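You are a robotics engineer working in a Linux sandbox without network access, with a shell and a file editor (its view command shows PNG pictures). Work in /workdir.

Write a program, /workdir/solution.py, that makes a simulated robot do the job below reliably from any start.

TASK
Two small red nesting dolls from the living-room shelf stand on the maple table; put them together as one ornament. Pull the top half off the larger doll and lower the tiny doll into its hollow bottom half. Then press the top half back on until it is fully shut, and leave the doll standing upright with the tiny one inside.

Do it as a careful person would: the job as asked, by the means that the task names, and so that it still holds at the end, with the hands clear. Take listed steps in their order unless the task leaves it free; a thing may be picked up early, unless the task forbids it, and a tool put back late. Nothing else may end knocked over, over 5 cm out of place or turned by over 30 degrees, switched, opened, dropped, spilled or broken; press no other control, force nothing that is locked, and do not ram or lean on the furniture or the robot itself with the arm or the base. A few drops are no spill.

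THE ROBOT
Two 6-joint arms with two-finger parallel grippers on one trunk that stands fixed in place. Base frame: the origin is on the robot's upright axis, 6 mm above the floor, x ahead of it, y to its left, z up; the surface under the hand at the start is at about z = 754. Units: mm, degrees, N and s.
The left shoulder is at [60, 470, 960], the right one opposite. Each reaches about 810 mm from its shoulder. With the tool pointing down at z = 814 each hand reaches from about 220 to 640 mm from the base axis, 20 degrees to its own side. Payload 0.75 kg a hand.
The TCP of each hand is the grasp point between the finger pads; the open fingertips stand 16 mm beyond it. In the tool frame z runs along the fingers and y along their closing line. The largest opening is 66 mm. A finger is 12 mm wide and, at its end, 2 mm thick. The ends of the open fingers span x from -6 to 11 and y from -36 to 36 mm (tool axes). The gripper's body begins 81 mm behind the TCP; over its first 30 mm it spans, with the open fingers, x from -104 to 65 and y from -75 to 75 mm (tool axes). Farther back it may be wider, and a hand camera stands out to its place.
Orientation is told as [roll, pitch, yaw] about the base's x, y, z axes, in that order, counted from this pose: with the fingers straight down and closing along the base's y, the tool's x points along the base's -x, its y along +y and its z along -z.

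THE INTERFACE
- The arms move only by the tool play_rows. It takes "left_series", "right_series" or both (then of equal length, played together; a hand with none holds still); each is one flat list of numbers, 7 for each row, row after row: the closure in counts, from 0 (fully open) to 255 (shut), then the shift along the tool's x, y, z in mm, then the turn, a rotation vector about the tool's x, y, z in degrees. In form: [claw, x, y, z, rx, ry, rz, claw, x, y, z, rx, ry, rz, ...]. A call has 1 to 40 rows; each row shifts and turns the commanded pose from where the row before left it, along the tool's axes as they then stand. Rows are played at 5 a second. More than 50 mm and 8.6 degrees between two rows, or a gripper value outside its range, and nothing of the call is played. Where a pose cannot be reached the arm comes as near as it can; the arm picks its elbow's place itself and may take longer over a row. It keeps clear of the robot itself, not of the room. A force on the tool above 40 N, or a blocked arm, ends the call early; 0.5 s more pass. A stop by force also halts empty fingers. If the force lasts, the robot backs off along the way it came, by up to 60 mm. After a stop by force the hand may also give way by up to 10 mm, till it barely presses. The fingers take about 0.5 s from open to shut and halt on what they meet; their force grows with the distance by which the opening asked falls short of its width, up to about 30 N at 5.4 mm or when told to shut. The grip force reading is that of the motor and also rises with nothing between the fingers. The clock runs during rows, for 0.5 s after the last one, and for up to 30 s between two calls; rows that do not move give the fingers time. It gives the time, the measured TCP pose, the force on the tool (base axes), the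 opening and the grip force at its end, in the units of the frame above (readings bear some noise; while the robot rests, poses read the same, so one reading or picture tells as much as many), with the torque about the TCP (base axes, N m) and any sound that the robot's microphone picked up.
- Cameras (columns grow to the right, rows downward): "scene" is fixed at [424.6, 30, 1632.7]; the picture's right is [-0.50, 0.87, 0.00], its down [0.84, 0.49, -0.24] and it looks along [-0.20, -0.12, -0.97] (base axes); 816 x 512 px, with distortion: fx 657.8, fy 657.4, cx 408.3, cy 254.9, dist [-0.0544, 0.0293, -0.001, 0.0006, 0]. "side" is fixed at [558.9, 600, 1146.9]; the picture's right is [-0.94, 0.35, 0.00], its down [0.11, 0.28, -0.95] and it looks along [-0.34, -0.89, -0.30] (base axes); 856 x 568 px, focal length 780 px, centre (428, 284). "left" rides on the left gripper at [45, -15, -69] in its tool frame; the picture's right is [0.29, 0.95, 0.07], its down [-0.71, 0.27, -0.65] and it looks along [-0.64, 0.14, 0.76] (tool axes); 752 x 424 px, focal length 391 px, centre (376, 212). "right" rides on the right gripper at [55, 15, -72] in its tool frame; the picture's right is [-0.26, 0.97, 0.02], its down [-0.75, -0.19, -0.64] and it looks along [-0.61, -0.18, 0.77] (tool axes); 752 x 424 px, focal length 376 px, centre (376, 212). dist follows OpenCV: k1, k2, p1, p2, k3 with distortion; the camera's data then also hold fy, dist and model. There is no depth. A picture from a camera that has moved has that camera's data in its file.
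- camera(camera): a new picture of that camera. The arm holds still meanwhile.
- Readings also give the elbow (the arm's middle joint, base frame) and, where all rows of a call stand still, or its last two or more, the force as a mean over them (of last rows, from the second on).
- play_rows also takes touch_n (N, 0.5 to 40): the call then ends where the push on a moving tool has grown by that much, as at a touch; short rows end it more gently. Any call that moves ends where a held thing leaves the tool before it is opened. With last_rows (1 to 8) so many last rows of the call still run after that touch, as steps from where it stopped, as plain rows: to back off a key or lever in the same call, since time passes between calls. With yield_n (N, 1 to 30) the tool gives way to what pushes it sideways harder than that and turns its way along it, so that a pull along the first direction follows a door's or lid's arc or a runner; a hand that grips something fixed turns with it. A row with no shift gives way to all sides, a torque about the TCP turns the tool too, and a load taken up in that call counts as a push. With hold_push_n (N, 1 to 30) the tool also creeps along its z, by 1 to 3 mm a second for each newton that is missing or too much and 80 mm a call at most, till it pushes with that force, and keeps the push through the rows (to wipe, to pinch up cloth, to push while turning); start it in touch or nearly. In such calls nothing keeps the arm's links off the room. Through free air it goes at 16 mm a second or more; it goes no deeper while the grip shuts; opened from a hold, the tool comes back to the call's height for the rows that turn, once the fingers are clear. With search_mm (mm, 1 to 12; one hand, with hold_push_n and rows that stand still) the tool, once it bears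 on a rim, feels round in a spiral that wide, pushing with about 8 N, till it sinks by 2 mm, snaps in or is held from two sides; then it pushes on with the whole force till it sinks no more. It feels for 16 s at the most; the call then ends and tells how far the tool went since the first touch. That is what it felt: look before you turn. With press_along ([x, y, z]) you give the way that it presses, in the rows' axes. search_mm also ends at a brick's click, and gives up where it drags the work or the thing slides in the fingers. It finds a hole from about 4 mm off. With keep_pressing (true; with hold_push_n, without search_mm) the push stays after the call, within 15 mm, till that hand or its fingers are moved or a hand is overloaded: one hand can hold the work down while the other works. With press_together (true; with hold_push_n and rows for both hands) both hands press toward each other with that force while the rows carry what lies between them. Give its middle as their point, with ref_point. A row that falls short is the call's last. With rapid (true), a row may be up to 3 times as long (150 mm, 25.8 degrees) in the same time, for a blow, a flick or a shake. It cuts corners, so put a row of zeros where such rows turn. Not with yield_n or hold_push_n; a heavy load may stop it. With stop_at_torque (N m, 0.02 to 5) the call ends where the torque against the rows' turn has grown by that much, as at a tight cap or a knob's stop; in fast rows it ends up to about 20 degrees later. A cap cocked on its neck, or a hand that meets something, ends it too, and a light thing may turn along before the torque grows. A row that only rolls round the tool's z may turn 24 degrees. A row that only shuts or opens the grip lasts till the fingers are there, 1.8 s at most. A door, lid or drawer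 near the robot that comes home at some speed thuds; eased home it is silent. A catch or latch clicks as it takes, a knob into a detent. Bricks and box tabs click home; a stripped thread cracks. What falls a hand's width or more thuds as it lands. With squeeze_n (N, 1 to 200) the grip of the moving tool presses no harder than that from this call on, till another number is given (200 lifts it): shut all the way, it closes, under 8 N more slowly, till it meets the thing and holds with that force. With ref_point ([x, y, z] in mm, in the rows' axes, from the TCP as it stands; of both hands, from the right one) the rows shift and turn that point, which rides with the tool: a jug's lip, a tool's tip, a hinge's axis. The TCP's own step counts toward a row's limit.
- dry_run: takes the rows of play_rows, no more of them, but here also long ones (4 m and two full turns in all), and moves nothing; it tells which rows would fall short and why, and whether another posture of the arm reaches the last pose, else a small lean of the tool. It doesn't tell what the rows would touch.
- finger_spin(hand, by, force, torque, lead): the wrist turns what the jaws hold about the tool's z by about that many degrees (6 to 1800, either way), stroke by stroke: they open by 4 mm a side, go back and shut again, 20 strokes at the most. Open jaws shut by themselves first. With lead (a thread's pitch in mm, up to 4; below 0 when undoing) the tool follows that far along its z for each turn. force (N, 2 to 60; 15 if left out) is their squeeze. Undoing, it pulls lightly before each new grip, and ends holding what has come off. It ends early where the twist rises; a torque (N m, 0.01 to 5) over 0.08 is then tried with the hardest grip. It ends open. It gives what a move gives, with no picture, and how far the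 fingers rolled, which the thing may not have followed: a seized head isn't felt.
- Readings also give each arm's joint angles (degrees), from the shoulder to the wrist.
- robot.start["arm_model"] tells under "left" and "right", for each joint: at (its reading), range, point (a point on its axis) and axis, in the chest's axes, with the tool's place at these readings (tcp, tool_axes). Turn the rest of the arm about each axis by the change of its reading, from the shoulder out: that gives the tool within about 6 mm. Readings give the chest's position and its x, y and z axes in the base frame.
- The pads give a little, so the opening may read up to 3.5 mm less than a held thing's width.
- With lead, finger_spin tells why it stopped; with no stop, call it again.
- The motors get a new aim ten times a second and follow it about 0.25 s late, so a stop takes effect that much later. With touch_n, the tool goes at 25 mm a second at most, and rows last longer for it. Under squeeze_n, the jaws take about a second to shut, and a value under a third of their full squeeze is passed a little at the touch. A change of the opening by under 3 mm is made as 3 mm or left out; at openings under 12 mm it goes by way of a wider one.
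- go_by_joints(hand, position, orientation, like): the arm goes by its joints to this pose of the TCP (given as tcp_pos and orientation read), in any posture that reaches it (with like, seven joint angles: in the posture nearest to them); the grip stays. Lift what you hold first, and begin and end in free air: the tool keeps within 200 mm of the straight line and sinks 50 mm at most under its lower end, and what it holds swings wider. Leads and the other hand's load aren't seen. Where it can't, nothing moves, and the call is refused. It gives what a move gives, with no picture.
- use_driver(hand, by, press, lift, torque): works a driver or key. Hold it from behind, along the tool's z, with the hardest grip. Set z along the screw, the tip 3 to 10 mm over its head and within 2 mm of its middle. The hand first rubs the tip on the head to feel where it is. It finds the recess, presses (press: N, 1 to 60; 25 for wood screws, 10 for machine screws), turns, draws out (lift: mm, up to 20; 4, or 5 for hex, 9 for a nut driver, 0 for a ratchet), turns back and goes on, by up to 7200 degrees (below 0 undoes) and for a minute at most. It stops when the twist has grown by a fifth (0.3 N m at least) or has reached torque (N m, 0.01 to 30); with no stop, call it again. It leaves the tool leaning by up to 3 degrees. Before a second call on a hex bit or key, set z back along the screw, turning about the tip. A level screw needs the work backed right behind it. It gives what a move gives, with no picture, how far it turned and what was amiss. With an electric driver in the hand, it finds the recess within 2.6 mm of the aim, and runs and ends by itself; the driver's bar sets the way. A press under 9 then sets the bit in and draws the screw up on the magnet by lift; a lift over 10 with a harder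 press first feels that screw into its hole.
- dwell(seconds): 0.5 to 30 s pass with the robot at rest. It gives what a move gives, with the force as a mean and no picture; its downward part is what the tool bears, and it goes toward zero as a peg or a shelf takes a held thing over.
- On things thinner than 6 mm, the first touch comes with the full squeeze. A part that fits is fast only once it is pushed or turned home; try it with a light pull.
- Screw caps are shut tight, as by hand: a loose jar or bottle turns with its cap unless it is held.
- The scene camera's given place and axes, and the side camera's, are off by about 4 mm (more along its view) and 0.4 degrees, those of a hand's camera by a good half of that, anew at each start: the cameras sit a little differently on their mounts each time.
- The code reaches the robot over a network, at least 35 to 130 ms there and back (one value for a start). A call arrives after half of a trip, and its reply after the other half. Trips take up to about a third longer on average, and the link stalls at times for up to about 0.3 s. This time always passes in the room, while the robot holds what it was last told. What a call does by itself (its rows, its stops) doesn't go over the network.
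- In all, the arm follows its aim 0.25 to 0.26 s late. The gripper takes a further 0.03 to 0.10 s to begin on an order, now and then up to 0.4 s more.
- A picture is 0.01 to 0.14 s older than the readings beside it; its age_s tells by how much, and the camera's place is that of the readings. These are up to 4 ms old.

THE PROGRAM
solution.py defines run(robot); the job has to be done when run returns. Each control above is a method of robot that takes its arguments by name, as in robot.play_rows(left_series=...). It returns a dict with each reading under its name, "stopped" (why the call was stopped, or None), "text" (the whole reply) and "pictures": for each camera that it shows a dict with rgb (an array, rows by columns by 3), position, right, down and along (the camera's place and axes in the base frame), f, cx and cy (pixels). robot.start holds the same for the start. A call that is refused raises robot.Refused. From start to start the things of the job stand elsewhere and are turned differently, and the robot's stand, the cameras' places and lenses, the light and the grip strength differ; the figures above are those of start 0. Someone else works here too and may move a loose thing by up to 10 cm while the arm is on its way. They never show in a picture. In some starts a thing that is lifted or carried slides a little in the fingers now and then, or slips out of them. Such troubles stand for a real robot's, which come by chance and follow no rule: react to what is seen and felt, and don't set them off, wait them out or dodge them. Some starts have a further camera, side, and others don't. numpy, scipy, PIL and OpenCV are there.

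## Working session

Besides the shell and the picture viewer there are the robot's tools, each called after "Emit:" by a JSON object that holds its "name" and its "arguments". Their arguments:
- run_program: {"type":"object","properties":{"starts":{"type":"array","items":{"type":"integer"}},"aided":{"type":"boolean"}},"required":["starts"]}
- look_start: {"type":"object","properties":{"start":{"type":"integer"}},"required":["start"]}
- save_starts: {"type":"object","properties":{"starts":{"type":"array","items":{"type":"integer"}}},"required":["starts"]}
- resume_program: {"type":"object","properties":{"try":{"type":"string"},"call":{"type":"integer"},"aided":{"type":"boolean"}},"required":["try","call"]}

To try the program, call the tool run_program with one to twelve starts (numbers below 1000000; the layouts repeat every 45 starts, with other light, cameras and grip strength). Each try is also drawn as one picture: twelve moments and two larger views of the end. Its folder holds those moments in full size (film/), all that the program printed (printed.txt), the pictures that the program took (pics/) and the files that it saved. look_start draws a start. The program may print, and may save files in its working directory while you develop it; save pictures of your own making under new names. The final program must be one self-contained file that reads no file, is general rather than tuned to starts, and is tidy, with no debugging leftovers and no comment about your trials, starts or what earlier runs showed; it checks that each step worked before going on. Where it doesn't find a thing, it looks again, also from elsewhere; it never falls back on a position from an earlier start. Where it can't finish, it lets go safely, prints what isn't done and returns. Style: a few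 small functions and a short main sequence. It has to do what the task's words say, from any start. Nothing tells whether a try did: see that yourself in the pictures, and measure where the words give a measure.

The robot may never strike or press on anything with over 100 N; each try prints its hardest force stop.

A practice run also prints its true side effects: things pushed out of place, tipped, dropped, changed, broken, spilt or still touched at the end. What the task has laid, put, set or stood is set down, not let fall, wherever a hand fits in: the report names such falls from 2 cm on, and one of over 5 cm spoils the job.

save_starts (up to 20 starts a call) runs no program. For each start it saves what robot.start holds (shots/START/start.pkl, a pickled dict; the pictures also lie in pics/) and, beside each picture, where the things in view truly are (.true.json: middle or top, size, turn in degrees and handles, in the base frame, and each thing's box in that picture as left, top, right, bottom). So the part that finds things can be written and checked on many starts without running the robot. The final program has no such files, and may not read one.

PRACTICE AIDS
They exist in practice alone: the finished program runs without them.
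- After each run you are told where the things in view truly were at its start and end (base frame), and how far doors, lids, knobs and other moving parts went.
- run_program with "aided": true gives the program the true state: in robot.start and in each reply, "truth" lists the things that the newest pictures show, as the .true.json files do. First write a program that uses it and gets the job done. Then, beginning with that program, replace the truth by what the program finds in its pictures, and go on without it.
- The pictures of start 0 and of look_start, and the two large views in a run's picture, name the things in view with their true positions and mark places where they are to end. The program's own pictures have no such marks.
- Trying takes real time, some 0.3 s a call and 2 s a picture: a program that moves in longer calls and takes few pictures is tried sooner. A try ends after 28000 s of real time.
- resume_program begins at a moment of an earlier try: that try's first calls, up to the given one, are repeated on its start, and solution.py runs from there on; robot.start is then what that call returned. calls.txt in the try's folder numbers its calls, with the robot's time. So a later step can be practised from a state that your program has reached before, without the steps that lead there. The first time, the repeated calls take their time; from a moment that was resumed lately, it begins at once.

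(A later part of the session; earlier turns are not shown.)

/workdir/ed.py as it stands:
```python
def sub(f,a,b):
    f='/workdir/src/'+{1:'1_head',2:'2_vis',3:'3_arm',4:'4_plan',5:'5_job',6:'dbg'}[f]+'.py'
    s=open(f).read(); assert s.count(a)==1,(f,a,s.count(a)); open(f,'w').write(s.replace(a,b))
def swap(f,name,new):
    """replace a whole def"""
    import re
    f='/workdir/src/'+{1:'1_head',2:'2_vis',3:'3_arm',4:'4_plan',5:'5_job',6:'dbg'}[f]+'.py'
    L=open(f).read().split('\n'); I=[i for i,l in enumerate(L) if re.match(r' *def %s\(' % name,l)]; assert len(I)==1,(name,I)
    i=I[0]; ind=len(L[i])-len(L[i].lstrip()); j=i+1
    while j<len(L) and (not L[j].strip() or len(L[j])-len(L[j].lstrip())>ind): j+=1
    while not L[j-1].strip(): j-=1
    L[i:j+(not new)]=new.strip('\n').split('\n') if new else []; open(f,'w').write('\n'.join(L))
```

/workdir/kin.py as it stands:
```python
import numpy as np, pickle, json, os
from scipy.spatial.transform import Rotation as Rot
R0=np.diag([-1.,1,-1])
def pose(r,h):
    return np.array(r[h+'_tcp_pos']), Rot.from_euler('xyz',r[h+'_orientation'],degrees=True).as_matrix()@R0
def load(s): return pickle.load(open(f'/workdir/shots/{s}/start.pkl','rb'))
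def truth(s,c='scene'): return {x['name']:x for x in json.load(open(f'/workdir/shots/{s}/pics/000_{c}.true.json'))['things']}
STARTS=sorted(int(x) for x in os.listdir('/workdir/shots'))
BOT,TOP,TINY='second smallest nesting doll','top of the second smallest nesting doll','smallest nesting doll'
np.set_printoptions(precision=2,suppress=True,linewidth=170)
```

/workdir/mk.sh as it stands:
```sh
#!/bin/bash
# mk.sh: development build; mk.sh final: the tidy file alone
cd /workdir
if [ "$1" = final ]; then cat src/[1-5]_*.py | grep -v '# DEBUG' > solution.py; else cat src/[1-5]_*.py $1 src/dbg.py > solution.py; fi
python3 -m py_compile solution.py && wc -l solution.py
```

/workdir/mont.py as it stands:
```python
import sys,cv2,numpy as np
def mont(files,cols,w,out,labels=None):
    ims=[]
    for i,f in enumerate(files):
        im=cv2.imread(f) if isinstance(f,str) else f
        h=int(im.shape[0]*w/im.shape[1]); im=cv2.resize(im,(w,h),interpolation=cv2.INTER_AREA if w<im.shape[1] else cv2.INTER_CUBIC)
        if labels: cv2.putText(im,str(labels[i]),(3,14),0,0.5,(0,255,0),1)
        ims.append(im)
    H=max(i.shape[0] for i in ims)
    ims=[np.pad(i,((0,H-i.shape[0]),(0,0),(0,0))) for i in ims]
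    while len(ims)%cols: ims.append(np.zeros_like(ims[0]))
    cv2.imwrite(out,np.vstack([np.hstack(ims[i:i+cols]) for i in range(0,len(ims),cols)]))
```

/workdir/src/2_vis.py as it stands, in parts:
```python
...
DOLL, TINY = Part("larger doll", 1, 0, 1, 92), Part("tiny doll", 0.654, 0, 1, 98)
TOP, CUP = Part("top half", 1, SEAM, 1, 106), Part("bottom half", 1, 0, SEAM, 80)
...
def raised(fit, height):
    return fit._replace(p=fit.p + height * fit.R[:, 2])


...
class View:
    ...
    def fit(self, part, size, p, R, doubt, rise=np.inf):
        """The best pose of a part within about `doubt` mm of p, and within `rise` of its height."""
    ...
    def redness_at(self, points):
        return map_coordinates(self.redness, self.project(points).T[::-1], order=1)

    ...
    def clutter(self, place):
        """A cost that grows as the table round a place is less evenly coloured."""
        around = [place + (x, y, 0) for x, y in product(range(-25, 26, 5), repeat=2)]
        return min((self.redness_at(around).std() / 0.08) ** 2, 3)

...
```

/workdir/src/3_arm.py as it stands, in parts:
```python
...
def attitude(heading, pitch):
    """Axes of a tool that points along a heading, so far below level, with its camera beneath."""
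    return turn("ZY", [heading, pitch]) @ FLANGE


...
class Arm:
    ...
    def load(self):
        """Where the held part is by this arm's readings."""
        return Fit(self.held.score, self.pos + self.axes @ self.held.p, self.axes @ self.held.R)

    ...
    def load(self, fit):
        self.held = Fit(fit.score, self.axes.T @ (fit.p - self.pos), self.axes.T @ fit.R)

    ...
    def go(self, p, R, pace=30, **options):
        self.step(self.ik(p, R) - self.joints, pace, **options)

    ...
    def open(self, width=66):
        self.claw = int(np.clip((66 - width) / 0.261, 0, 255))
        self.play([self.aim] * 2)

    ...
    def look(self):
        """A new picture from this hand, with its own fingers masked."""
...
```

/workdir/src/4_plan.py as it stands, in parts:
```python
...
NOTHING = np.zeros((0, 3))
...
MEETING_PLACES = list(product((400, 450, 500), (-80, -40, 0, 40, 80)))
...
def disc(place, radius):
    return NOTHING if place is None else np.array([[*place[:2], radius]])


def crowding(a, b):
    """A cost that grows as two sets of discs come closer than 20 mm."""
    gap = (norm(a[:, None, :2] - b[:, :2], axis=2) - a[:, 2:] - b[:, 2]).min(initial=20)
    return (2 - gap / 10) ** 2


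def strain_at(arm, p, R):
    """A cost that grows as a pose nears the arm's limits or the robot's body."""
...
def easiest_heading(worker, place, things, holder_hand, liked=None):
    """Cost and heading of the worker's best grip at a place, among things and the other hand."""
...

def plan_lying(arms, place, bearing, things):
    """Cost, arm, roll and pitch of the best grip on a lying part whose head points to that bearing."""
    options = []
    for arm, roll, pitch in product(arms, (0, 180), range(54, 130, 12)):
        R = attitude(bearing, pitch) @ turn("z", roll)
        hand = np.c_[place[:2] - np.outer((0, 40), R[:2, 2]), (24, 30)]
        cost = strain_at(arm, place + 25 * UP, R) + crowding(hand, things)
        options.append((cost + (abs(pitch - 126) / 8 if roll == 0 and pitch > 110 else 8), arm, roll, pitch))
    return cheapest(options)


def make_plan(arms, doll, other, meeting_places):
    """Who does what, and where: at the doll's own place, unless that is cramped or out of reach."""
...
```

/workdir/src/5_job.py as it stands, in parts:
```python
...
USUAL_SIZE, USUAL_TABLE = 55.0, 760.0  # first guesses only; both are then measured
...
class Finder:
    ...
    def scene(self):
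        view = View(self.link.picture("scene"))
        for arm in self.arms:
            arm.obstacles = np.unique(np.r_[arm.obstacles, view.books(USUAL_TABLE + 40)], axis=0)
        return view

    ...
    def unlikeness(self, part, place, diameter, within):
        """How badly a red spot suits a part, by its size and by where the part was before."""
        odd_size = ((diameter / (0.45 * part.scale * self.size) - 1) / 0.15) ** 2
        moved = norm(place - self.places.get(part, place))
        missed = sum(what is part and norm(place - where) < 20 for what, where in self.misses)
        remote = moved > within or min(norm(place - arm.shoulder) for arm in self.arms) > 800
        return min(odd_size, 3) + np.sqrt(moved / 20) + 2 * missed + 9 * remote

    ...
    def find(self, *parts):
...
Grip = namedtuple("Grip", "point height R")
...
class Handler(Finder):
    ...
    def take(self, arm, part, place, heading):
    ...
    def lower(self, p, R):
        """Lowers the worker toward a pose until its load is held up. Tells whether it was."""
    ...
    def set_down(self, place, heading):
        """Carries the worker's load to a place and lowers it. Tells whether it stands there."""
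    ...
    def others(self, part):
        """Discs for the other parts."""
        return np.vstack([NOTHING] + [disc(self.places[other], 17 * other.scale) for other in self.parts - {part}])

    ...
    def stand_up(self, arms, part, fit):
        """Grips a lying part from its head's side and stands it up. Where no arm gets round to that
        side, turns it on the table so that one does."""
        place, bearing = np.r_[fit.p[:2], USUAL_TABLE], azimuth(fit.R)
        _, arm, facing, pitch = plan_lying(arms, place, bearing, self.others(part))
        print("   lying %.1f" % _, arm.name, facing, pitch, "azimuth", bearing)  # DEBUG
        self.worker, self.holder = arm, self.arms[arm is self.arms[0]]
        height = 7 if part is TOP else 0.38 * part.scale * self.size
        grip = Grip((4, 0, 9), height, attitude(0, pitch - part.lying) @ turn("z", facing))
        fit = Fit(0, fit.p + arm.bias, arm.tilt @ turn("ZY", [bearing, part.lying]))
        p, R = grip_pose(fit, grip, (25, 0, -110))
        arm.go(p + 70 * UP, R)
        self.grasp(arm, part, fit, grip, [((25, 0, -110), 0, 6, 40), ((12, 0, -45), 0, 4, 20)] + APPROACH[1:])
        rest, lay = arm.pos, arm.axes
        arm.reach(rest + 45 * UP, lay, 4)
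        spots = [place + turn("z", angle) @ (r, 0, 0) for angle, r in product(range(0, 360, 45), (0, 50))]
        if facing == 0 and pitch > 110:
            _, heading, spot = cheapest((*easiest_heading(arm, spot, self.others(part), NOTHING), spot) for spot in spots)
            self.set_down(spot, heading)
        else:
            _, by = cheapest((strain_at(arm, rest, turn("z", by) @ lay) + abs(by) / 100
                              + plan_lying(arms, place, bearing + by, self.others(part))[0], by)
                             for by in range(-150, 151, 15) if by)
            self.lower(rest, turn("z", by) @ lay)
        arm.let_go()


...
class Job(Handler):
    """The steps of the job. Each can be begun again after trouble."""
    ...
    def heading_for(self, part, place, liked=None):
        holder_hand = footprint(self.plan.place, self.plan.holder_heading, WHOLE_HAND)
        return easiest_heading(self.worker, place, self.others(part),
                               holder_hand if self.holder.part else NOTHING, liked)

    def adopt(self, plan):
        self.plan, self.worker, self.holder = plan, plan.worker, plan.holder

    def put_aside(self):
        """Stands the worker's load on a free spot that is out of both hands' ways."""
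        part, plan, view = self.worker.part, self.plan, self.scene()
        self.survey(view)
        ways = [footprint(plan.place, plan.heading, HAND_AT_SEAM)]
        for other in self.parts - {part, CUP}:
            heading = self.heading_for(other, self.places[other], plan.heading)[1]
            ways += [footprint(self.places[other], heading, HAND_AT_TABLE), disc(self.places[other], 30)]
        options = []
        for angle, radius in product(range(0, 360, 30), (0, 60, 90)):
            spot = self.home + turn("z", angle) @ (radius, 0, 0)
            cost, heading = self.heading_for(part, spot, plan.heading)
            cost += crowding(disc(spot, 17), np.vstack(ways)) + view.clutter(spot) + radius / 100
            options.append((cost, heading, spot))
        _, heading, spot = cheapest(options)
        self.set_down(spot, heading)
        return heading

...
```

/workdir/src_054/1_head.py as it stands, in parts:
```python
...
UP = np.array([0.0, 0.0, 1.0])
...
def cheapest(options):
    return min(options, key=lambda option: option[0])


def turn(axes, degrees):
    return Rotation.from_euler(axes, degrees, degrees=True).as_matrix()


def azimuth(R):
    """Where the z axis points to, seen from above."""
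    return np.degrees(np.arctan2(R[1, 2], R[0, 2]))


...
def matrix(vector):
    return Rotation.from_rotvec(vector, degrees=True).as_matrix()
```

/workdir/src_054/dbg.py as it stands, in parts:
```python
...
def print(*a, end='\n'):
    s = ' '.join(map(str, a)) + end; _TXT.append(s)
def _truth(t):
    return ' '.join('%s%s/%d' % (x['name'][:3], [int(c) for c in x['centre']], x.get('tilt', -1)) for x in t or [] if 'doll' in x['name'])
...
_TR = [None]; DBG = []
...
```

```bash
cd /workdir && sed -n '/> stand_up/,$p' runs/061_start114/log.txt | sed -n 8,40p | sed 's/  */ /g; s/\[ /[/g' | cut -c1-140; echo; grep -n -B8 -m2 'cannot get' runs/061_start114/log.txt | sed 's/  */ /g; s/\[ /[/g' | cut -c1-140; python3 ov.py 61.114@30:34 61.107@11:14
```

```text
 . pic 31 sec[431, 97, 779]/0 sma[576, -36, 774]/98 top[353, 52, 781]/0
 . fit tiny doll 0.74 [565.3 -26.9 772.0] moved [11.5 -7.4 -0.8] tilt [20.2 97.5] H 58.4
 . l 159.4 [545.1 -13.6 804.1] lead [-0.1 -0.0 0.5 -0.3 -0.8 -0.0] w 39.2 F [-22 24 3]
 . l 160.4 [544.8 -15.2 802.9] lead [0.2 -2.9 1.4 -0.3 -0.9 0.3] w 39.2 F [7 -8 -7]
 . l 161.3 [544.5 -14.7 802.7] lead [0.1 -3.0 1.5 -0.4 -1.2 0.4] w 39.2 F [10 -12 -9]
 . l 162.3 [544.9 -15.0 804.6] lead [0.1 -3.0 1.6 -0.4 -1.1 0.4] w 39.2 F [12 -14 -9]
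 . l 163.3 [545.1 -14.9 807.0] lead [0.2 -1.1 -0.1 -0.1 -0.0 -0.0] w 39.2 F [-11 14 -3]
 . pic 32 sec[431, 97, 779]/0 sma[576, -36, 774]/98 top[353, 52, 781]/0
 . fit tiny doll 0.71 [560.9 -27.3 774.9] moved [-4.4 -0.4 2.9] tilt [19.0 97.3] H 58.4
 . l 165.5 [563.8 -24.4 790.0] lead [-0.3 8.9 -16.8 1.7 7.3 -2.3] w 39.2 F [-24 26 4]
 . l 167.3 [564.3 -23.4 788.8] lead [-0.2 8.9 -16.4 1.6 6.8 -2.4] w 39.2 F [-24 26 4]
 . l 169.1 [560.4 -19.8 784.0] lead [-0.1 10.4 -17.9 1.9 7.6 -2.5] w 38.8 F [-21 23 11]
 . l 170.8 [559.4 -19.8 784.0] lead [-0.2 10.6 -18.2 1.6 7.5 -2.2] w 38.9 F [-19 22 11]
 . l 172.7 [558.9 -20.6 784.0] lead [0.0 0.0 0.0 0.0 0.0 0.0] w 39.0 F [20 -24 2]
Trouble: stopped in row 6 (left hand): the force on the tool passed its limit at 40 N (the readings are from after the stop); the commanded 
 > recover
 . r 173.6 [299.2 -280.5 993.2] lead [0.4 -0.4 -0.2 -0.7 1.0 0.5] w 66.0 F [4 3 3]
 . r 176.0 [300.7 -280.5 1025.2] lead [0.4 -1.5 -0.9 -0.7 1.2 0.2] w 66.0 F [2 0 -10]
 . r 177.8 [299.7 -282.3 1076.2] lead [0.4 -1.2 -1.2 -0.8 1.4 0.4] w 66.0 F [1 1 -9]
 . r 178.8 [300.3 -283.3 1076.3] lead [0.6 -0.1 -0.6 -0.7 1.1 0.6] w 66.0 F [1 3 2]
 . r 180.5 [300.9 -278.0 988.6] lead [0.2 0.3 0.5 -0.7 0.3 0.3] w 66.0 F [2 2 7]
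 . pic 33 sec[431, 97, 779]/0 sma[576, -36, 774]/98 top[353, 52, 781]/0
 . l 181.9 [560.7 -18.1 784.5] lead [0.2 0.2 -0.3 0.2 0.0 0.1] w 52.7 F [5 -5 0]
 . l 183.7 [551.9 -12.4 792.2] lead [0.0 0.0 0.0 0.0 0.0 0.0] w 53.0 F [-19 21 4]
Trouble: stopped in row 6 (left hand): the force on the tool passed its limit at 40 N (the readings are from after the stop); the commanded 
 > recover
 . r 184.7 [300.8 -278.0 988.4] lead [0.2 0.3 0.4 -0.7 0.4 0.2] w 66.0 F [5 3 3]
 . r 187.1 [301.3 -278.8 1030.5] lead [0.2 -0.6 -0.3 -0.7 0.7 0.4] w 66.0 F [1 1 -9]
 . r 188.8 [300.9 -279.9 1082.1] lead [0.1 -0.7 -0.1 -0.5 0.4 0.2] w 66.0 F [1 1 -9]
 . r 189.8 [301.2 -280.4 1082.2] lead [0.3 0.5 0.2 -0.8 0.3 0.2] w 66.0 F [-1 -1 -2]
 . r 191.6 [301.1 -280.4 986.5] lead [0.6 1.1 0.6 -1.0 0.1 0.4] w 66.0 F [2 0 8]
 . pic 34 sec[431, 97, 779]/0 sma[576, -36, 774]/98 top[353, 52, 781]/0
 . l 192.8 [552.5 -13.1 793.8] lead [0.0 0.0 0.1 -0.1 0.1 0.1] w 66.0 F [-22 24 4]

285- . l 255.8 [559.3 -23.0 784.0] lead [-0.2 10.5 -18.4 1.6 8.5 -2.5] w 38.9 F [-22 25 9]
286- . l 257.6 [559.4 -23.7 783.8] lead [-0.2 10.4 -18.1 1.7 8.5 -2.3] w 38.9 F [-23 25 10]
287- . l 259.6 [559.1 -24.4 783.8] lead [-0.2 10.1 -17.5 1.4 8.2 -2.0] w 38.9 F [-14 16 8]
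288- . l 261.3 [558.3 -23.4 783.8] lead [-0.3 10.5 -18.4 1.8 8.4 -2.5] w 38.9 F [-22 23 10]
289- . l 263.1 [558.2 -23.4 783.7] lead [-0.2 10.6 -18.4 1.2 8.4 -2.2] w 38.8 F [-20 24 10]
290- . l 264.9 [558.2 -23.9 783.7] lead [-0.2 10.5 -18.3 1.4 8.5 -2.5] w 38.9 F [-21 23 10]
291- . l 266.6 [558.1 -24.0 783.7] lead [-0.2 10.5 -18.3 1.1 8.4 -1.8] w 38.9 F [-22 23 10]
292- . l 268.5 [558.7 -25.5 783.8] lead [-0.2 10.3 -18.0 1.3 8.7 -2.3] w 39.0 F [-23 23 9]
293:Trouble: the left hand cannot get to [571.0 -31.0 787.0]
--
364- . l 334.4 [538.6 -9.6 799.5] lead [-0.1 3.3 -5.0 0.4 2.1 -0.6] w 38.9 F [-20 23 4]
365- . l 335.8 [538.6 -9.1 799.4] lead [-0.0 3.2 -4.8 0.3 1.8 -0.4] w 38.9 F [-19 24 4]
366- . l 337.2 [536.3 -8.0 796.1] lead [-0.1 3.3 -5.5 0.7 2.0 -1.0] w 38.9 F [-6 7 2]
367- . l 338.6 [537.4 -6.4 793.5] lead [-0.2 3.2 -5.8 0.8 2.5 -1.1] w 38.9 F [-16 18 3]
368- . l 340.1 [536.4 -6.7 794.3] lead [0.1 3.3 -5.9 0.9 2.5 -1.0] w 38.9 F [-12 14 3]
369- . l 341.5 [537.9 -9.3 799.6] lead [-0.1 3.3 -5.0 0.7 2.1 -0.9] w 38.9 F [-2 3 4]
370- . l 342.9 [537.4 -8.1 798.1] lead [-0.2 3.3 -5.1 0.4 1.9 -0.5] w 38.9 F [-20 22 4]
371- . l 344.2 [537.1 -7.7 796.2] lead [-0.1 3.3 -5.5 0.3 2.1 -0.6] w 38.9 F [-13 15 3]
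372:Trouble: the left hand cannot get to [545.0 -16.0 810.0]
```

View /workdir/pics/m.png

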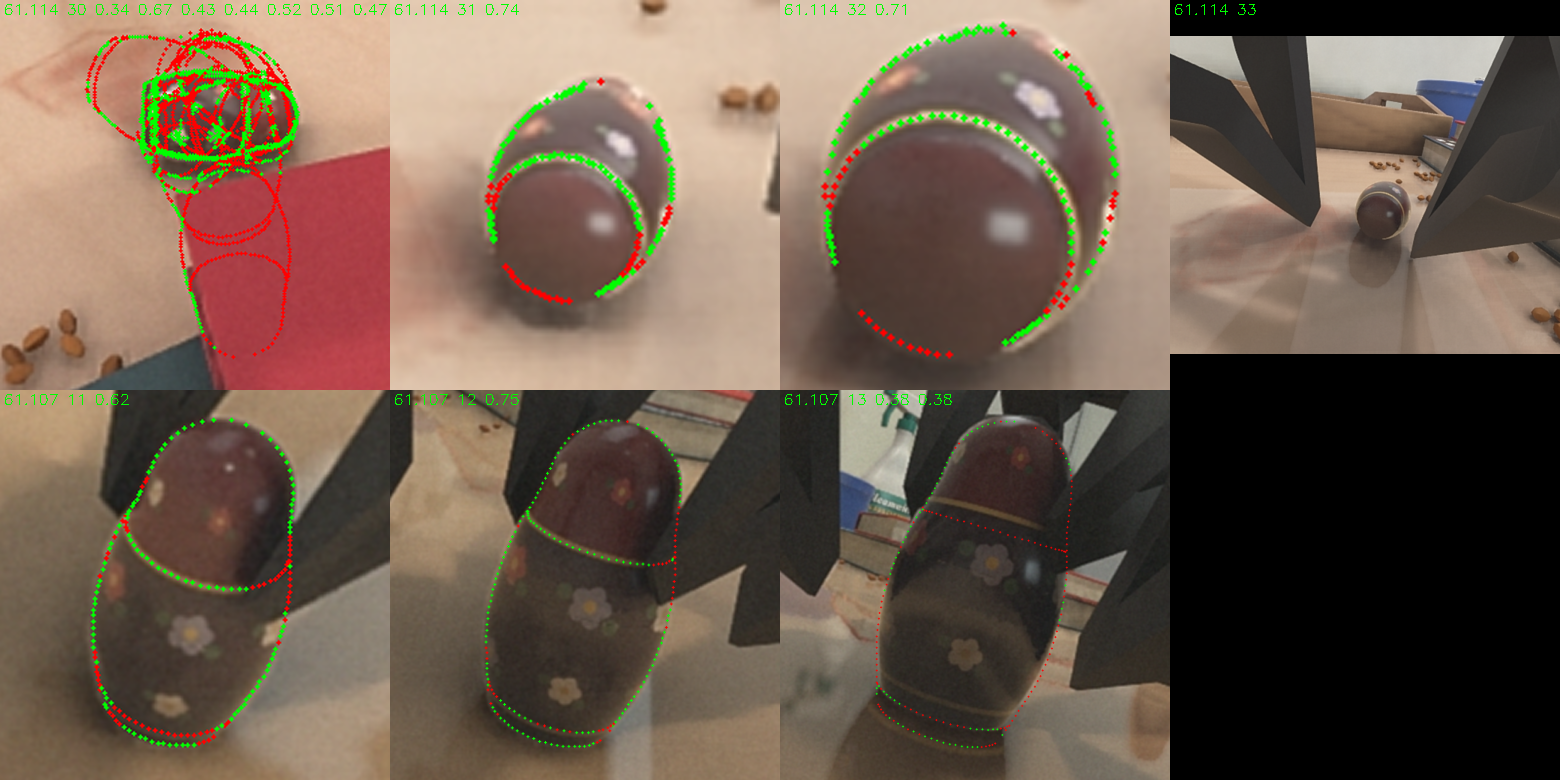

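```bash
cd /workdir && cp -r src src_061 && cat > e.py <<'E'
from ed import *
swap(4,'plan_lying','''def plan_lying(arms, place, bearing, things):
    """The best grip on a lying part whose head points to that bearing: its cost, the arm, the
    tool's heading against that bearing, and its pitch. Only from the head's side can it stand it up."""
    options = []
    for arm, swing, pitch in product(arms, (0, 180, -20, 20, -160, 160), range(42, 130, 12)):
        R = attitude(bearing + swing, pitch)
        hand = np.c_[place[:2] - np.outer((0, 40), R[:2, 2]), (24, 30)]
        cost = strain_at(arm, place + 25 * UP, R) + crowding(hand, things) + 3 * (swing % 180 > 0)
        options.append((cost + (abs(pitch - 126) / 8 if swing == 0 and pitch > 110 else 8), arm, swing, pitch))
    return cheapest(options)
''')
sub(5,'''        place, bearing = np.r_[fit.p[:2], USUAL_TABLE], azimuth(fit.R)
        _, arm, facing, pitch = plan_lying(arms, place, bearing, self.others(part))
        print("   lying %.1f" % _, arm.name, facing, pitch, "azimuth", bearing)  # DEBUG
        self.worker, self.holder = arm, self.arms[arm is self.arms[0]]
        height = 7 if part is TOP else 0.38 * part.scale * self.size
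        grip = Grip((4, 0, 9), height, attitude(0, pitch - part.lying) @ turn("z", facing))
''','''        height, bearing = 7 if part is TOP else 0.38 * part.scale * self.size, azimuth(fit.R)
        place, things = np.r_[raised(fit, height).p[:2], USUAL_TABLE], self.others(part)
        _, arm, swing, pitch = plan_lying(arms, place, bearing, things)
        print("   lying %.1f" % _, arm.name, swing, pitch, "azimuth", bearing)  # DEBUG
        self.worker, self.holder, view = arm, self.arms[arm is self.arms[0]], self.scene()
        grip = Grip((4, 0, 9), height, turn("y", -part.lying) @ attitude(swing, pitch))
''')
sub(5,'''        spots = [place + turn("z", angle) @ (r, 0, 0) for angle, r in product(range(0, 360, 45), (0, 50))]
        if facing == 0 and pitch > 110:
            _, heading, spot = cheapest((*easiest_heading(arm, spot, self.others(part), NOTHING), spot) for spot in spots)
            self.set_down(spot, heading)
        else:
            _, by = cheapest((strain_at(arm, rest, turn("z", by) @ lay) + abs(by) / 100
                              + plan_lying(arms, place, bearing + by, self.others(part))[0], by)
                             for by in range(-150, 151, 15) if by)
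            self.lower(rest, turn("z", by) @ lay)
''','''        spots = [(view.clutter(spot) + norm(spot - place) / 100, spot) for spot in around(place, 45, [70])]
        if swing == 0 and pitch > 110:
            _, spot = cheapest((cost + easiest_heading(arm, spot, things, NOTHING)[0], spot) for cost, spot in spots)
            self.set_down(spot, easiest_heading(arm, spot, things, NOTHING)[1])
        else:
            options = []
            for (cost, spot), by in product(spots, range(-150, 151, 20)):
                pose = rest + spot - place, turn("z", by) @ lay
                later = plan_lying(arms, spot, bearing + by, things)[0]
                options.append((cost + strain_at(arm, *pose) + abs(by) / 100 + later, *pose))
            _, p, R = cheapest(options)
            arm.go(p + 45 * UP, R, 15)
            self.lower(p, R)
''')
sub(4,'''def crowding(a, b):''','''def around(place, step, radii):
    """A place, and places on circles round it."""
    return [place] + [place + r * turn("z", angle)[:, 0] for angle in range(0, 360, step) for r in radii]


def crowding(a, b):''')
sub(5,'''        for angle, radius in product(range(0, 360, 30), (0, 60, 90)):
            spot = self.home + turn("z", angle) @ (radius, 0, 0)
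''','''        for spot in around(self.home, 30, (60, 90)):
''')
sub(5,'''view.clutter(spot) + radius / 100''','''view.clutter(spot) + norm(spot - self.home) / 100''')
sub(2,'''        around = [place + (x, y, 0) for x, y in product(range(-25, 26, 5), repeat=2)]
        return min((self.redness_at(around).std()''','''        patch = [place + (x, y, 0) for x, y in product(range(-25, 26, 5), repeat=2)]
        return min((self.redness_at(patch).std()''')
sub(5,'''        return min(odd_size, 3) + np.sqrt(moved / 20) + 2 * missed + 9 * remote''','''        on_book = crowding(disc(place, 0), self.worker.obstacles) / 4
        return min(odd_size, 3) + np.sqrt(moved / 20) + 2 * missed + on_book + 9 * remote''')
E
python3 e.py; cat > t_ly.py <<'E'
import pickle,time
for f in '1_head 2_vis 3_arm 4_plan 5_job'.split(): exec(open('src/%s.py'%f).read())
class R: start=pickle.load(open('shots/24/start.pkl','rb'))
j=Job(R)
t=time.time(); r=plan_lying(j.arms,np.array([572.,-32,760]),-24,NOTHING); print(time.time()-t, r[0],r[1].name,r[2:])
for x,y in (350,0),(450,0),(500,-50),(550,-100),(600,-50),(620,0):
    print(x,y,[ '%.0f%s'%(r[0],'' if r[2]==0 and r[3]>110 else '*') for b in range(-180,180,30) for r in [plan_lying(j.arms,np.array([x,y,760.]),b,NOTHING)]])
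E
python3 t_ly.py
cat > x_pry.py <<'E'
def run(robot):
    job = Job(robot)
    job.find(DOLL, TINY)
    place = job.places[DOLL]
    job.adopt(make_plan(job.arms, place, job.places[TINY], MEETING_PLACES))
    heading = job.heading_for(DOLL, place)[1]
    job.take(job.worker, DOLL, place, heading)
    arm = job.worker
    seat, R, base = arm.pos, arm.axes, arm.load.p
    mid = base + 30 * UP
    for force, tilt in product((4, 8, 12, 16), (10, -10)):
        M = matrix(tilt * turn('z', heading)[:, 0])
        arm.go(mid + M @ (seat - mid), M @ R, 3, push=force, free=False)
        arm.look(); print('f', force, tilt, job.joined, arm.width, _truth(_TR[0]))
        if not job.joined: break
    arm.go(seat + 2 * UP, R, 3, free=False)
    arm.go(seat + 15 * UP, R, 3, free=False)
    arm.look(); print('end', job.joined, _truth(_TR[0]))
E
./mk.sh x_pry.py
```

```text
0.030912160873413086 11.48364917400616 left (0, 42)
350 0 ['0', '0', '8*', '0', '0', '1', '8*', '1', '0', '0', '8*', '0']
450 0 ['0', '0', '0', '0', '3', '8*', '8*', '8*', '3', '0', '0', '0']
500 -50 ['0', '0', '0', '0', '6', '8*', '8*', '8*', '8*', '8*', '4', '2']
550 -100 ['0', '3', '0', '0', '12*', '10*', '8*', '8*', '8*', '8*', '12*', '3']
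600 -50 ['10*', '9', '3', '12*', '40*', '23*', '10*', '9*', '8*', '12*', '40*', '23*']
620 0 ['21*', '13*', '15*', '61*', '15*', '13*', '21*', '13*', '15*', '61*', '15*', '13*']
1360 solution.py
```

Emit:
{"name": "run_program", "arguments": {"starts": [111,123,21], "aided": true}}

```text
start 111: the program ran to its end; ended at 68 s after 49 calls; force stops 0; side effects: nesting doll/cap is still touched; picture: runs/062_start111/film.png
truly, at the start (base frame, mm): second smallest nesting doll middle [524.0, -723.0, 777.0], turned 52.0 degrees; smallest nesting doll middle [461.0, -798.0, 781.0], turned 155.0 degrees
truly, at the end (base frame, mm): second smallest nesting doll middle [524.0, -724.0, 777.0], turned 53.0 degrees; smallest nesting doll middle [461.0, -798.0, 781.0], turned 155.0 degrees; top of the second smallest nesting doll middle [528.0, -724.0, 825.0], turned 53.0 degrees; poetry book middle [429.0, -1021.0, 795.0], turned 82.0 degrees; travel book middle [429.0, -1021.0, 774.0], turned 94.0 degrees; tea timer middle [834.0, -787.0, 824.0], turned 41.0 degrees; tumbler middle [870.0, -537.0, 808.0], turned 91.0 degrees; wooden tray middle [797.0, -1065.0, 793.0], turned 41.0 degrees
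e 32.4 sec[524, -727, 778]/7 sma[461, -798, 781]/0 top[524, -731, 806]/7; f 12 -10 True 32.4 sec[525, -722, 779]/12 sma[461, -798, 781]/0 top[527, -717, 806]/12; f 16 10 True 32.4 sec[524, -727, 778]/8 sma[461, -798, 781]/0 top[523, -731, 806]/8; f 16 -10 True 32.4 sec[525, -722, 779]/12 sma[461, -798, 781]/0 top[527, -716, 806]/12; pop 66.1; end False sec[524, -724, 777]/0 sma[461, -798, 781]/0 top[528, -724, 825]/2

start 123: the program ran to its end; ended at 66 s after 50 calls; force stops 0; side effects: nesting doll/cap is still touched; picture: runs/062_start123/film.png
truly, at the start (base frame, mm): second smallest nesting doll middle [573.0, -672.0, 778.0], turned 48.0 degrees; smallest nesting doll middle [570.0, -616.0, 782.0], turned 149.0 degrees; top of the second smallest nesting doll middle [573.0, -672.0, 806.0], turned 48.0 degrees
truly, at the end (base frame, mm): second smallest nesting doll middle [567.0, -674.0, 778.0], turned 57.0 degrees; smallest nesting doll middle [570.0, -616.0, 782.0], turned 149.0 degrees; top of the second smallest nesting doll middle [568.0, -675.0, 828.0], turned 54.0 degrees; tea timer middle [856.0, -686.0, 825.0], turned 44.0 degrees; tumbler middle [827.0, -521.0, 809.0], turned 1.0 degrees; poetry book middle [457.0, -1043.0, 796.0], turned 58.0 degrees; travel book middle [457.0, -1043.0, 775.0], turned 71.0 degrees; teaspoon middle [951.0, -538.0, 770.0], turned 63.0 degrees; wooden tray middle [897.0, -965.0, 794.0], turned 51.0 degrees
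rue 30.8 sec[570, -675, 779]/6 sma[570, -616, 782]/0 top[571, -678, 807]/6; f 12 -10 True 30.8 sec[569, -670, 780]/10 sma[570, -616, 782]/0 top[568, -666, 807]/10; f 16 10 True 31.2 sec[567, -673, 779]/4 sma[570, -616, 782]/0 top[568, -675, 807]/4; f 16 -10 True 31.5 sec[566, -670, 779]/8 sma[570, -616, 782]/0 top[565, -666, 807]/8; pop 63.7; end False sec[567, -674, 778]/0 sma[570, -616, 782]/0 top[568, -675, 828]/2

start 21: the program ran to its end; ended at 92 s after 67 calls; force stops 0; side effects: nesting doll/cap is still touched; picture: runs/062_start21/film.png
truly, at the start (base frame, mm): second smallest nesting doll middle [524.0, -723.0, 777.0], turned 52.0 degrees; smallest nesting doll middle [461.0, -798.0, 781.0], turned 155.0 degrees; top of the second smallest nesting doll middle [524.0, -723.0, 805.0], turned 52.0 degrees
truly, at the end (base frame, mm): second smallest nesting doll middle [523.0, -722.0, 777.0], turned 55.0 degrees; smallest nesting doll middle [461.0, -798.0, 781.0], turned 155.0 degrees; top of the second smallest nesting doll middle [525.0, -723.0, 824.0], turned 54.0 degrees; poetry book middle [429.0, -1021.0, 795.0], turned 82.0 degrees; travel book middle [429.0, -1021.0, 774.0], turned 94.0 degrees; tea timer middle [834.0, -787.0, 824.0], turned 41.0 degrees; tumbler middle [870.0, -537.0, 808.0], turned 91.0 degrees; wooden tray middle [797.0, -1065.0, 793.0], turned 41.0 degrees
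.0 sec[523, -725, 779]/10 sma[461, -798, 781]/0 top[523, -730, 806]/10; f 12 -10 True 32.0 sec[524, -721, 778]/10 sma[461, -798, 781]/0 top[526, -716, 806]/10; f 16 10 True 32.0 sec[522, -725, 778]/10 sma[461, -798, 781]/0 top[521, -730, 806]/10; f 16 -10 True 32.0 sec[524, -720, 778]/10 sma[461, -798, 781]/0 top[526, -715, 806]/10; pop 89.7; end False sec[523, -722, 777]/0 sma[461, -798, 781]/0 top[525, -723, 824]/3
```

```bash
cd /workdir && for s in 111 123 21; do tail -14 runs/062_start$s/log.txt | sed 's/  */ /g; s/\[ /[/g; s/, /,/g' | grep -v '\. pic' | cut -c1-130; echo; done; ls runs/062_start111; tail -5 runs/062_start111/calls.txt | cut -c1-400
```

```text
 . r 56.5 [516.6 -711.4 805.7] lead [-0.2 0.2 1.0 2.5 -0.7 -3.5] w 32.4 F [7 -4 4]
f 12 -10 True 32.4 sec[525,-722,779]/12 sma[461,-798,781]/0 top[527,-717,806]/12
 . r 60.0 [513.5 -727.3 804.5] lead [0.2 3.0 0.5 -1.5 -0.2 0.7] w 32.4 F [-11 7 26]
f 16 10 True 32.4 sec[524,-727,778]/8 sma[461,-798,781]/0 top[523,-731,806]/8
 . r 63.4 [515.9 -710.3 805.1] lead [-0.3 1.0 0.7 -0.3 -1.1 -0.7] w 32.4 F [6 -3 11]
f 16 -10 True 32.4 sec[525,-722,779]/12 sma[461,-798,781]/0 top[527,-716,806]/12
 HEARD pop 66.1
 . r 66.1 [515.4 -718.5 809.1] lead [-0.4 0.2 -0.7 0.2 0.1 -0.3] w 32.4 F [-11 8 5]
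 . r 68.1 [517.7 -719.3 825.1] lead [-0.2 -2.2 -0.4 0.0 -0.2 -0.4] w 32.4 F [-2 2 -8]
end False sec[524,-724,777]/0 sma[461,-798,781]/0 top[528,-724,825]/2

 . r 55.9 [561.0 -671.1 806.4] lead [-0.1 0.2 0.7 -1.4 -1.4 0.2] w 30.8 F [7 -5 6]
f 12 -10 True 30.8 sec[569,-670,780]/10 sma[570,-616,782]/0 top[568,-666,807]/10
 . r 58.7 [564.0 -682.6 802.5] lead [-0.3 2.9 0.7 -2.5 -0.2 1.1] w 31.2 F [-4 6 22]
f 16 10 True 31.2 sec[567,-673,779]/4 sma[570,-616,782]/0 top[568,-675,807]/4
 . r 61.4 [559.0 -671.2 801.7] lead [-0.1 0.7 1.0 -1.0 -1.0 -0.5] w 31.5 F [9 -6 8]
f 16 -10 True 31.5 sec[566,-670,779]/8 sma[570,-616,782]/0 top[565,-666,807]/8
 HEARD pop 63.7
 . r 63.7 [563.6 -679.7 811.1] lead [-0.3 0.3 -0.3 -0.2 -0.2 -0.3] w 31.5 F [-10 9 5]
 . r 65.7 [563.6 -679.5 823.9] lead [0.0 -2.3 0.2 -0.6 0.0 -0.0] w 31.5 F [12 -8 -10]
end False sec[567,-674,778]/0 sma[570,-616,782]/0 top[568,-675,828]/2

 . r 79.5 [518.3 -710.2 805.1] lead [-0.2 0.7 1.1 2.3 -0.7 -3.5] w 32.0 F [7 -3 7]
f 12 -10 True 32.0 sec[524,-721,778]/10 sma[461,-798,781]/0 top[526,-716,806]/10
 . r 83.1 [514.5 -725.8 804.3] lead [0.2 3.4 0.8 -1.1 -0.5 0.3] w 32.0 F [-9 8 25]
f 16 10 True 32.0 sec[522,-725,778]/10 sma[461,-798,781]/0 top[521,-730,806]/10
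 . r 86.9 [517.9 -709.4 804.9] lead [-0.2 1.5 1.3 3.3 -0.9 -4.4] w 32.0 F [6 -2 11]
f 16 -10 True 32.0 sec[524,-720,778]/10 sma[461,-798,781]/0 top[526,-715,806]/10
 HEARD pop 89.7
 . r 89.7 [515.9 -717.7 807.0] lead [-0.2 0.2 -0.6 -0.6 -0.3 0.3] w 32.0 F [-10 10 6]
 . r 91.8 [517.1 -718.1 823.6] lead [0.1 -1.9 -0.4 0.3 -0.7 -0.6] w 32.0 F [-4 0 -8]
end False sec[523,-722,777]/0 sma[461,-798,781]/0 top[525,-723,824]/3

calls.txt
film
film.png
log.pkl
log.txt
pics
printed.txt
solution.py
45 63.4 s play_rows
46 63.5 s camera
47 66.1 s play_rows
48 68.1 s play_rows
49 68.1 s camera
```

```bash
cd /workdir && cat > x_pry.py <<'E'
def run(robot):
    job = Job(robot)
    job.find(DOLL, TINY)
    place = job.places[DOLL]
    job.adopt(make_plan(job.arms, place, job.places[TINY], MEETING_PLACES))
    heading = job.heading_for(DOLL, place)[1]
    job.take(job.worker, DOLL, place, heading)
    arm = job.worker
    seat, R, base = arm.pos, arm.axes, arm.load.p
    mid = base + 30 * UP
    for force, tilt in ((16, 0), (8, 10), (8, -10), (12, 10), (12, -10), (16, 10), (16, -10), (20, 10), (20, -10)):
        if not job.joined: break
        M = matrix(tilt * turn('z', heading)[:, 0])
        arm.go(mid + M @ (seat - mid), M @ R, 3, push=force, free=False)
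        a = job.joined
        arm.go(seat + 2 * UP, R, 3, free=False)
        print('f', force, tilt, int(a), int(job.joined), arm.width)
    arm.go(seat + 15 * UP, R, 3, free=False)
    arm.look(); print('end', job.joined, _truth(_TR[0]))
E
./mk.sh x_pry.py
```

```text
1361 solution.py
```

Emit:
{"name": "run_program", "arguments": {"starts": [111,123,21,33,66,78], "aided": true}}

```text
start 111: the program ran to its end; ended at 68 s after 50 calls; force stops 0; side effects: nesting doll/cap is still touched; picture: runs/063_start111/film.png
truly, at the start (base frame, mm): second smallest nesting doll middle [524.0, -723.0, 777.0], turned 52.0 degrees; smallest nesting doll middle [461.0, -798.0, 781.0], turned 155.0 degrees
truly, at the end (base frame, mm): second smallest nesting doll middle [518.0, -725.0, 777.0], turned 57.0 degrees; smallest nesting doll middle [461.0, -798.0, 781.0], turned 155.0 degrees; top of the second smallest nesting doll middle [527.0, -725.0, 826.0], turned 58.0 degrees; poetry book middle [429.0, -1021.0, 795.0], turned 82.0 degrees; travel book middle [429.0, -1021.0, 774.0], turned 94.0 degrees; tea timer middle [834.0, -787.0, 824.0], turned 41.0 degrees; tumbler middle [870.0, -537.0, 808.0], turned 91.0 degrees; wooden tray middle [797.0, -1065.0, 793.0], turned 41.0 degrees
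f 16 0 1 1 32.4; f 8 10 1 1 32.4; f 8 -10 1 1 32.4; f 12 10 1 1 32.4; pop 65.6; f 12 -10 1 0 32.4; end False sec[518, -725, 777]/0 sma[461, -798, 781]/0 top[527, -725, 826]/12

start 123: the program ran to its end; ended at 61 s after 46 calls; force stops 0; side effects: nesting doll/cap is still touched; picture: runs/063_start123/film.png
truly, at the start (base frame, mm): second smallest nesting doll middle [573.0, -672.0, 778.0], turned 48.0 degrees; smallest nesting doll middle [570.0, -616.0, 782.0], turned 149.0 degrees; top of the second smallest nesting doll middle [573.0, -672.0, 806.0], turned 48.0 degrees
truly, at the end (base frame, mm): second smallest nesting doll middle [571.0, -670.0, 778.0], turned 44.0 degrees; smallest nesting doll middle [570.0, -616.0, 782.0], turned 149.0 degrees; top of the second smallest nesting doll middle [572.0, -669.0, 821.0], turned 46.0 degrees; tea timer middle [856.0, -686.0, 825.0], turned 44.0 degrees; tumbler middle [827.0, -521.0, 809.0], turned 1.0 degrees; poetry book middle [457.0, -1043.0, 796.0], turned 58.0 degrees; travel book middle [457.0, -1043.0, 775.0], turned 71.0 degrees; teaspoon middle [951.0, -538.0, 770.0], turned 63.0 degrees; wooden tray middle [897.0, -965.0, 794.0], turned 51.0 degrees
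f 16 0 1 1 31.9; f 8 10 1 1 31.9; f 8 -10 1 1 31.9; pop 58.6; f 12 10 1 0 31.9; end False sec[571, -670, 778]/0 sma[570, -616, 782]/0 top[572, -669, 821]/2

start 21: the program ran to its end; ended at 93 s after 59 calls; force stops 0; side effects: nesting doll was pushed out of place; nesting doll/cap is still touched; picture: runs/063_start21/film.png
truly, at the start (base frame, mm): second smallest nesting doll middle [524.0, -723.0, 777.0], turned 52.0 degrees; smallest nesting doll middle [461.0, -798.0, 781.0], turned 155.0 degrees; top of the second smallest nesting doll middle [524.0, -723.0, 805.0], turned 52.0 degrees
truly, at the end (base frame, mm): second smallest nesting doll middle [513.0, -726.0, 802.0], turned 52.0 degrees; smallest nesting doll middle [461.0, -798.0, 781.0], turned 155.0 degrees; top of the second smallest nesting doll middle [528.0, -726.0, 827.0], turned 50.0 degrees; poetry book middle [429.0, -1021.0, 795.0], turned 82.0 degrees; travel book middle [429.0, -1021.0, 774.0], turned 94.0 degrees; tea timer middle [834.0, -787.0, 824.0], turned 41.0 degrees; tumbler middle [870.0, -537.0, 808.0], turned 91.0 degrees; wooden tray middle [797.0, -1065.0, 793.0], turned 41.0 degrees
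f 16 0 1 1 31.3; f 8 10 1 1 31.3; f 8 -10 1 1 31.3; f 12 10 1 1 31.3; f 12 -10 1 1 31.1; f 16 10 1 1 31.3; f 16 -10 1 1 31.1; f 20 10 1 1 31.1; f 20 -10 1 1 31.1; end True sec[513, -726, 802]/31 sma[461, -798, 781]/0 top[528, -726, 827]/31

start 33: the program ran to its end; ended at 58 s after 48 calls; force stops 0; side effects: nesting doll/cap is still touched; picture: runs/063_start33/film.png
truly, at the start (base frame, mm): second smallest nesting doll middle [573.0, -672.0, 778.0], turned 48.0 degrees; smallest nesting doll middle [570.0, -616.0, 782.0], turned 149.0 degrees; poetry book middle [457.0, -1043.0, 796.0], turned 58.0 degrees; travel book middle [457.0, -1044.0, 775.0], turned 71.0 degrees
truly, at the end (base frame, mm): second smallest nesting doll middle [576.0, -674.0, 778.0], turned 47.0 degrees; smallest nesting doll middle [570.0, -616.0, 782.0], turned 149.0 degrees; top of the second smallest nesting doll middle [580.0, -674.0, 820.0], turned 44.0 degrees; tea timer middle [856.0, -686.0, 825.0], turned 44.0 degrees; tumbler middle [827.0, -521.0, 809.0], turned 1.0 degrees; poetry book middle [457.0, -1043.0, 796.0], turned 58.0 degrees; travel book middle [457.0, -1044.0, 775.0], turned 71.0 degrees; teaspoon middle [951.0, -538.0, 770.0], turned 63.0 degrees; wooden tray middle [897.0, -965.0, 794.0], turned 51.0 degrees
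f 16 0 1 1 32.2; f 8 10 1 1 32.2; pop 56.1; f 8 -10 1 0 31.9; end False sec[576, -674, 778]/0 sma[570, -616, 782]/0 top[580, -674, 820]/8

start 66: the program ran to its end; ended at 68 s after 49 calls; force stops 0; side effects: nesting doll/cap is still touched; picture: runs/063_start66/film.png
truly, at the start (base frame, mm): second smallest nesting doll middle [524.0, -723.0, 777.0], turned 52.0 degrees; smallest nesting doll middle [461.0, -798.0, 781.0], turned 155.0 degrees
truly, at the end (base frame, mm): second smallest nesting doll middle [512.0, -714.0, 777.0], turned 61.0 degrees; smallest nesting doll middle [461.0, -798.0, 781.0], turned 155.0 degrees; top of the second smallest nesting doll middle [529.0, -719.0, 826.0], turned 57.0 degrees; poetry book middle [429.0, -1021.0, 795.0], turned 82.0 degrees; tea timer middle [834.0, -787.0, 824.0], turned 41.0 degrees; travel book middle [429.0, -1021.0, 774.0], turned 94.0 degrees; tumbler middle [870.0, -537.0, 808.0], turned 91.0 degrees; wooden tray middle [797.0, -1065.0, 793.0], turned 41.0 degrees
f 16 0 1 1 31.7; f 8 10 1 1 31.7; f 8 -10 1 1 31.7; f 12 10 1 1 32.0; f 12 -10 1 1 32.0; pop 66.4; f 16 10 1 0 32.2; end False sec[512, -714, 777]/0 sma[461, -798, 781]/0 top[529, -719, 826]/18

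start 78: the program ran to its end; ended at 52 s after 40 calls; force stops 0; side effects: nesting doll/cap is still touched; picture: runs/063_start78/film.png
truly, at the start (base frame, mm): second smallest nesting doll middle [573.0, -672.0, 778.0], turned 48.0 degrees; smallest nesting doll middle [570.0, -616.0, 782.0], turned 149.0 degrees; top of the second smallest nesting doll middle [573.0, -672.0, 806.0], turned 48.0 degrees
truly, at the end (base frame, mm): second smallest nesting doll middle [574.0, -675.0, 778.0], turned 46.0 degrees; smallest nesting doll middle [570.0, -616.0, 782.0], turned 149.0 degrees; top of the second smallest nesting doll middle [575.0, -674.0, 822.0], turned 46.0 degrees; tea timer middle [856.0, -686.0, 825.0], turned 44.0 degrees; tumbler middle [827.0, -521.0, 809.0], turned 1.0 degrees; poetry book middle [457.0, -1043.0, 796.0], turned 58.0 degrees; travel book middle [457.0, -1044.0, 775.0], turned 71.0 degrees; teaspoon middle [951.0, -538.0, 770.0], turned 63.0 degrees; wooden tray middle [897.0, -965.0, 794.0], turned 51.0 degrees
f 16 0 1 1 32.0; pop 49.6; f 8 10 1 0 32.0; end False sec[574, -675, 778]/0 sma[570, -616, 782]/0 top[575, -674, 822]/2
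```

```bash
cd /workdir && cat > t_near.py <<'E'
import glob,re,numpy as np
np.set_printoptions(precision=1,suppress=True,linewidth=200)
D={}
for f in sorted(glob.glob('runs/05[3-9]_start*/log.txt')+glob.glob('runs/06[01]_start*/log.txt')):
    st=None
    for l in open(f):
        if l.startswith(' > carry'): h=np.radians(float(l.split(']')[1].split()[0]))
        if l.startswith(' >'): st=l.split()[1:] 
        if l.startswith('    H [') and st[0] in('hover','press'):
            v=[np.array(x.split(),float) for x in re.findall(r'\[([^],]*)\]',l)]
            sc=[float(x) for x in re.findall(r' (\d\.\d\d)(?= )',l)]
            if min(sc[:2])<0.5: continue
            key='press' if st[0]=='press' else 'tiny' if st[2]=='1.5' else 'top fine' if st[2]=='0.8' else 'top '+st[1]
            d=v[2]-v[4]; D.setdefault(key,[]).append((f,d[0]*np.cos(h)+d[1]*np.sin(h),-d[0]*np.sin(h)+d[1]*np.cos(h),d[2],sc[3]))
for k,a in D.items():
    A=np.array([x[1:] for x in a]); print(k,len(A),'along',np.percentile(A[:,0],[5,25,50,75,95]),'across',np.percentile(A[:,1],[5,50,95]),'z',np.percentile(A[:,2],[5,50,95]),'cup score',(100*np.percentile(A[:,3],[2,10,50])).round())
E
python3 t_near.py; python3 t_plan.py 2>&1 | awk '{print}' | cut -c1-70 | sort -k2 -n -r | head -0; sed -n 1,30p t_plan.py
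```

```text
tiny 120 along [-2.  -1.  -0.1  0.6  2.1] across [-0.4  0.   0.5] z [-1.5  0.2  1.2] cup score [20. 45. 80.]
top 21 92 along [-3.3 -1.6 -0.7 -0.2  1.4] across [-0.5  0.1  0.5] z [-0.6  0.5  2.2] cup score [24. 59. 66.]
top fine 193 along [-5.1 -2.  -1.  -0.2  0.7] across [-0.5  0.1  0.7] z [-0.5  0.8  3.4] cup score [46. 51. 65.]
press 196 along [-6.2 -2.4 -1.1 -0.2  1.1] across [-1.5  0.1  0.8] z [-0.5  0.7  3.8] cup score [39. 47. 64.]
top 7 15 along [-3.7 -2.1 -1.3 -0.9 -0. ] across [-0.4  0.1  0.5] z [0.3 1.1 2.1] cup score [46. 51. 66.]
top 9 52 along [-4.4 -2.  -1.2 -0.2  0.7] across [-0.2  0.1  1.2] z [-0.3  0.9  2.4] cup score [26. 59. 65.]
import kin,time,sys
for f in ('1_head','2_vis','3_arm','4_plan','5_job'): exec(''.join(l for l in open('src/%s.py'%f) if '# DEBUG' not in l))
Arm.calibrate=lambda s:np.zeros(3)
def gap(a,b): return (norm(a[:, None, :2] - b[:, :2], axis=2) - a[:, 2:] - b[:, 2]).min()
for s in (map(int,sys.argv[1:]) if sys.argv[1:] else range(45)):
    class Rb:
        start=kin.load(s)
        def camera(camera): return Rb.start
    J=Job(Rb);t=kin.truth(s);d,y=[np.r_[t[k]['centre'][:2],760] for k in (kin.BOT,kin.TINY)];t0=time.time();P=make_plan(J.arms,d,y,MEETING_PLACES)
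    J.adopt(P);J.home=d;J.places={TINY:y,CUP:P.place,TOP:P.place};J.note_halves(True);J.holder.part=CUP;J.worker.part=TOP;J.survey=lambda v:None
    J.set_down=lambda p,h:J.places.update({TOP:p})
    ht=J.put_aside();sp=J.places[TOP];c,h=J.heading_for(TINY,y,P.heading)
    print(s,'%.1f'%P.cost,P.worker.name[0],'' if P.place is d else P.place[:2],P.heading,P.holder_heading,'| top',(sp-d)[:2].astype(int),ht,'%.1f'%J.heading_for(TOP,sp)[0],'gap %d'%gap(footprint(sp,ht,HAND_AT_TABLE),J.others(TOP)),
      '| tiny',(y-d)[:2].astype(int),'%.1f %d'%(J.heading_for(TINY,y)[0],h),'gap %d'%gap(footprint(y,h,HAND_AT_TABLE),J.others(TINY)),'turn %.1f'%plan_in_turn(J.arms,P.place,y).cost)
```

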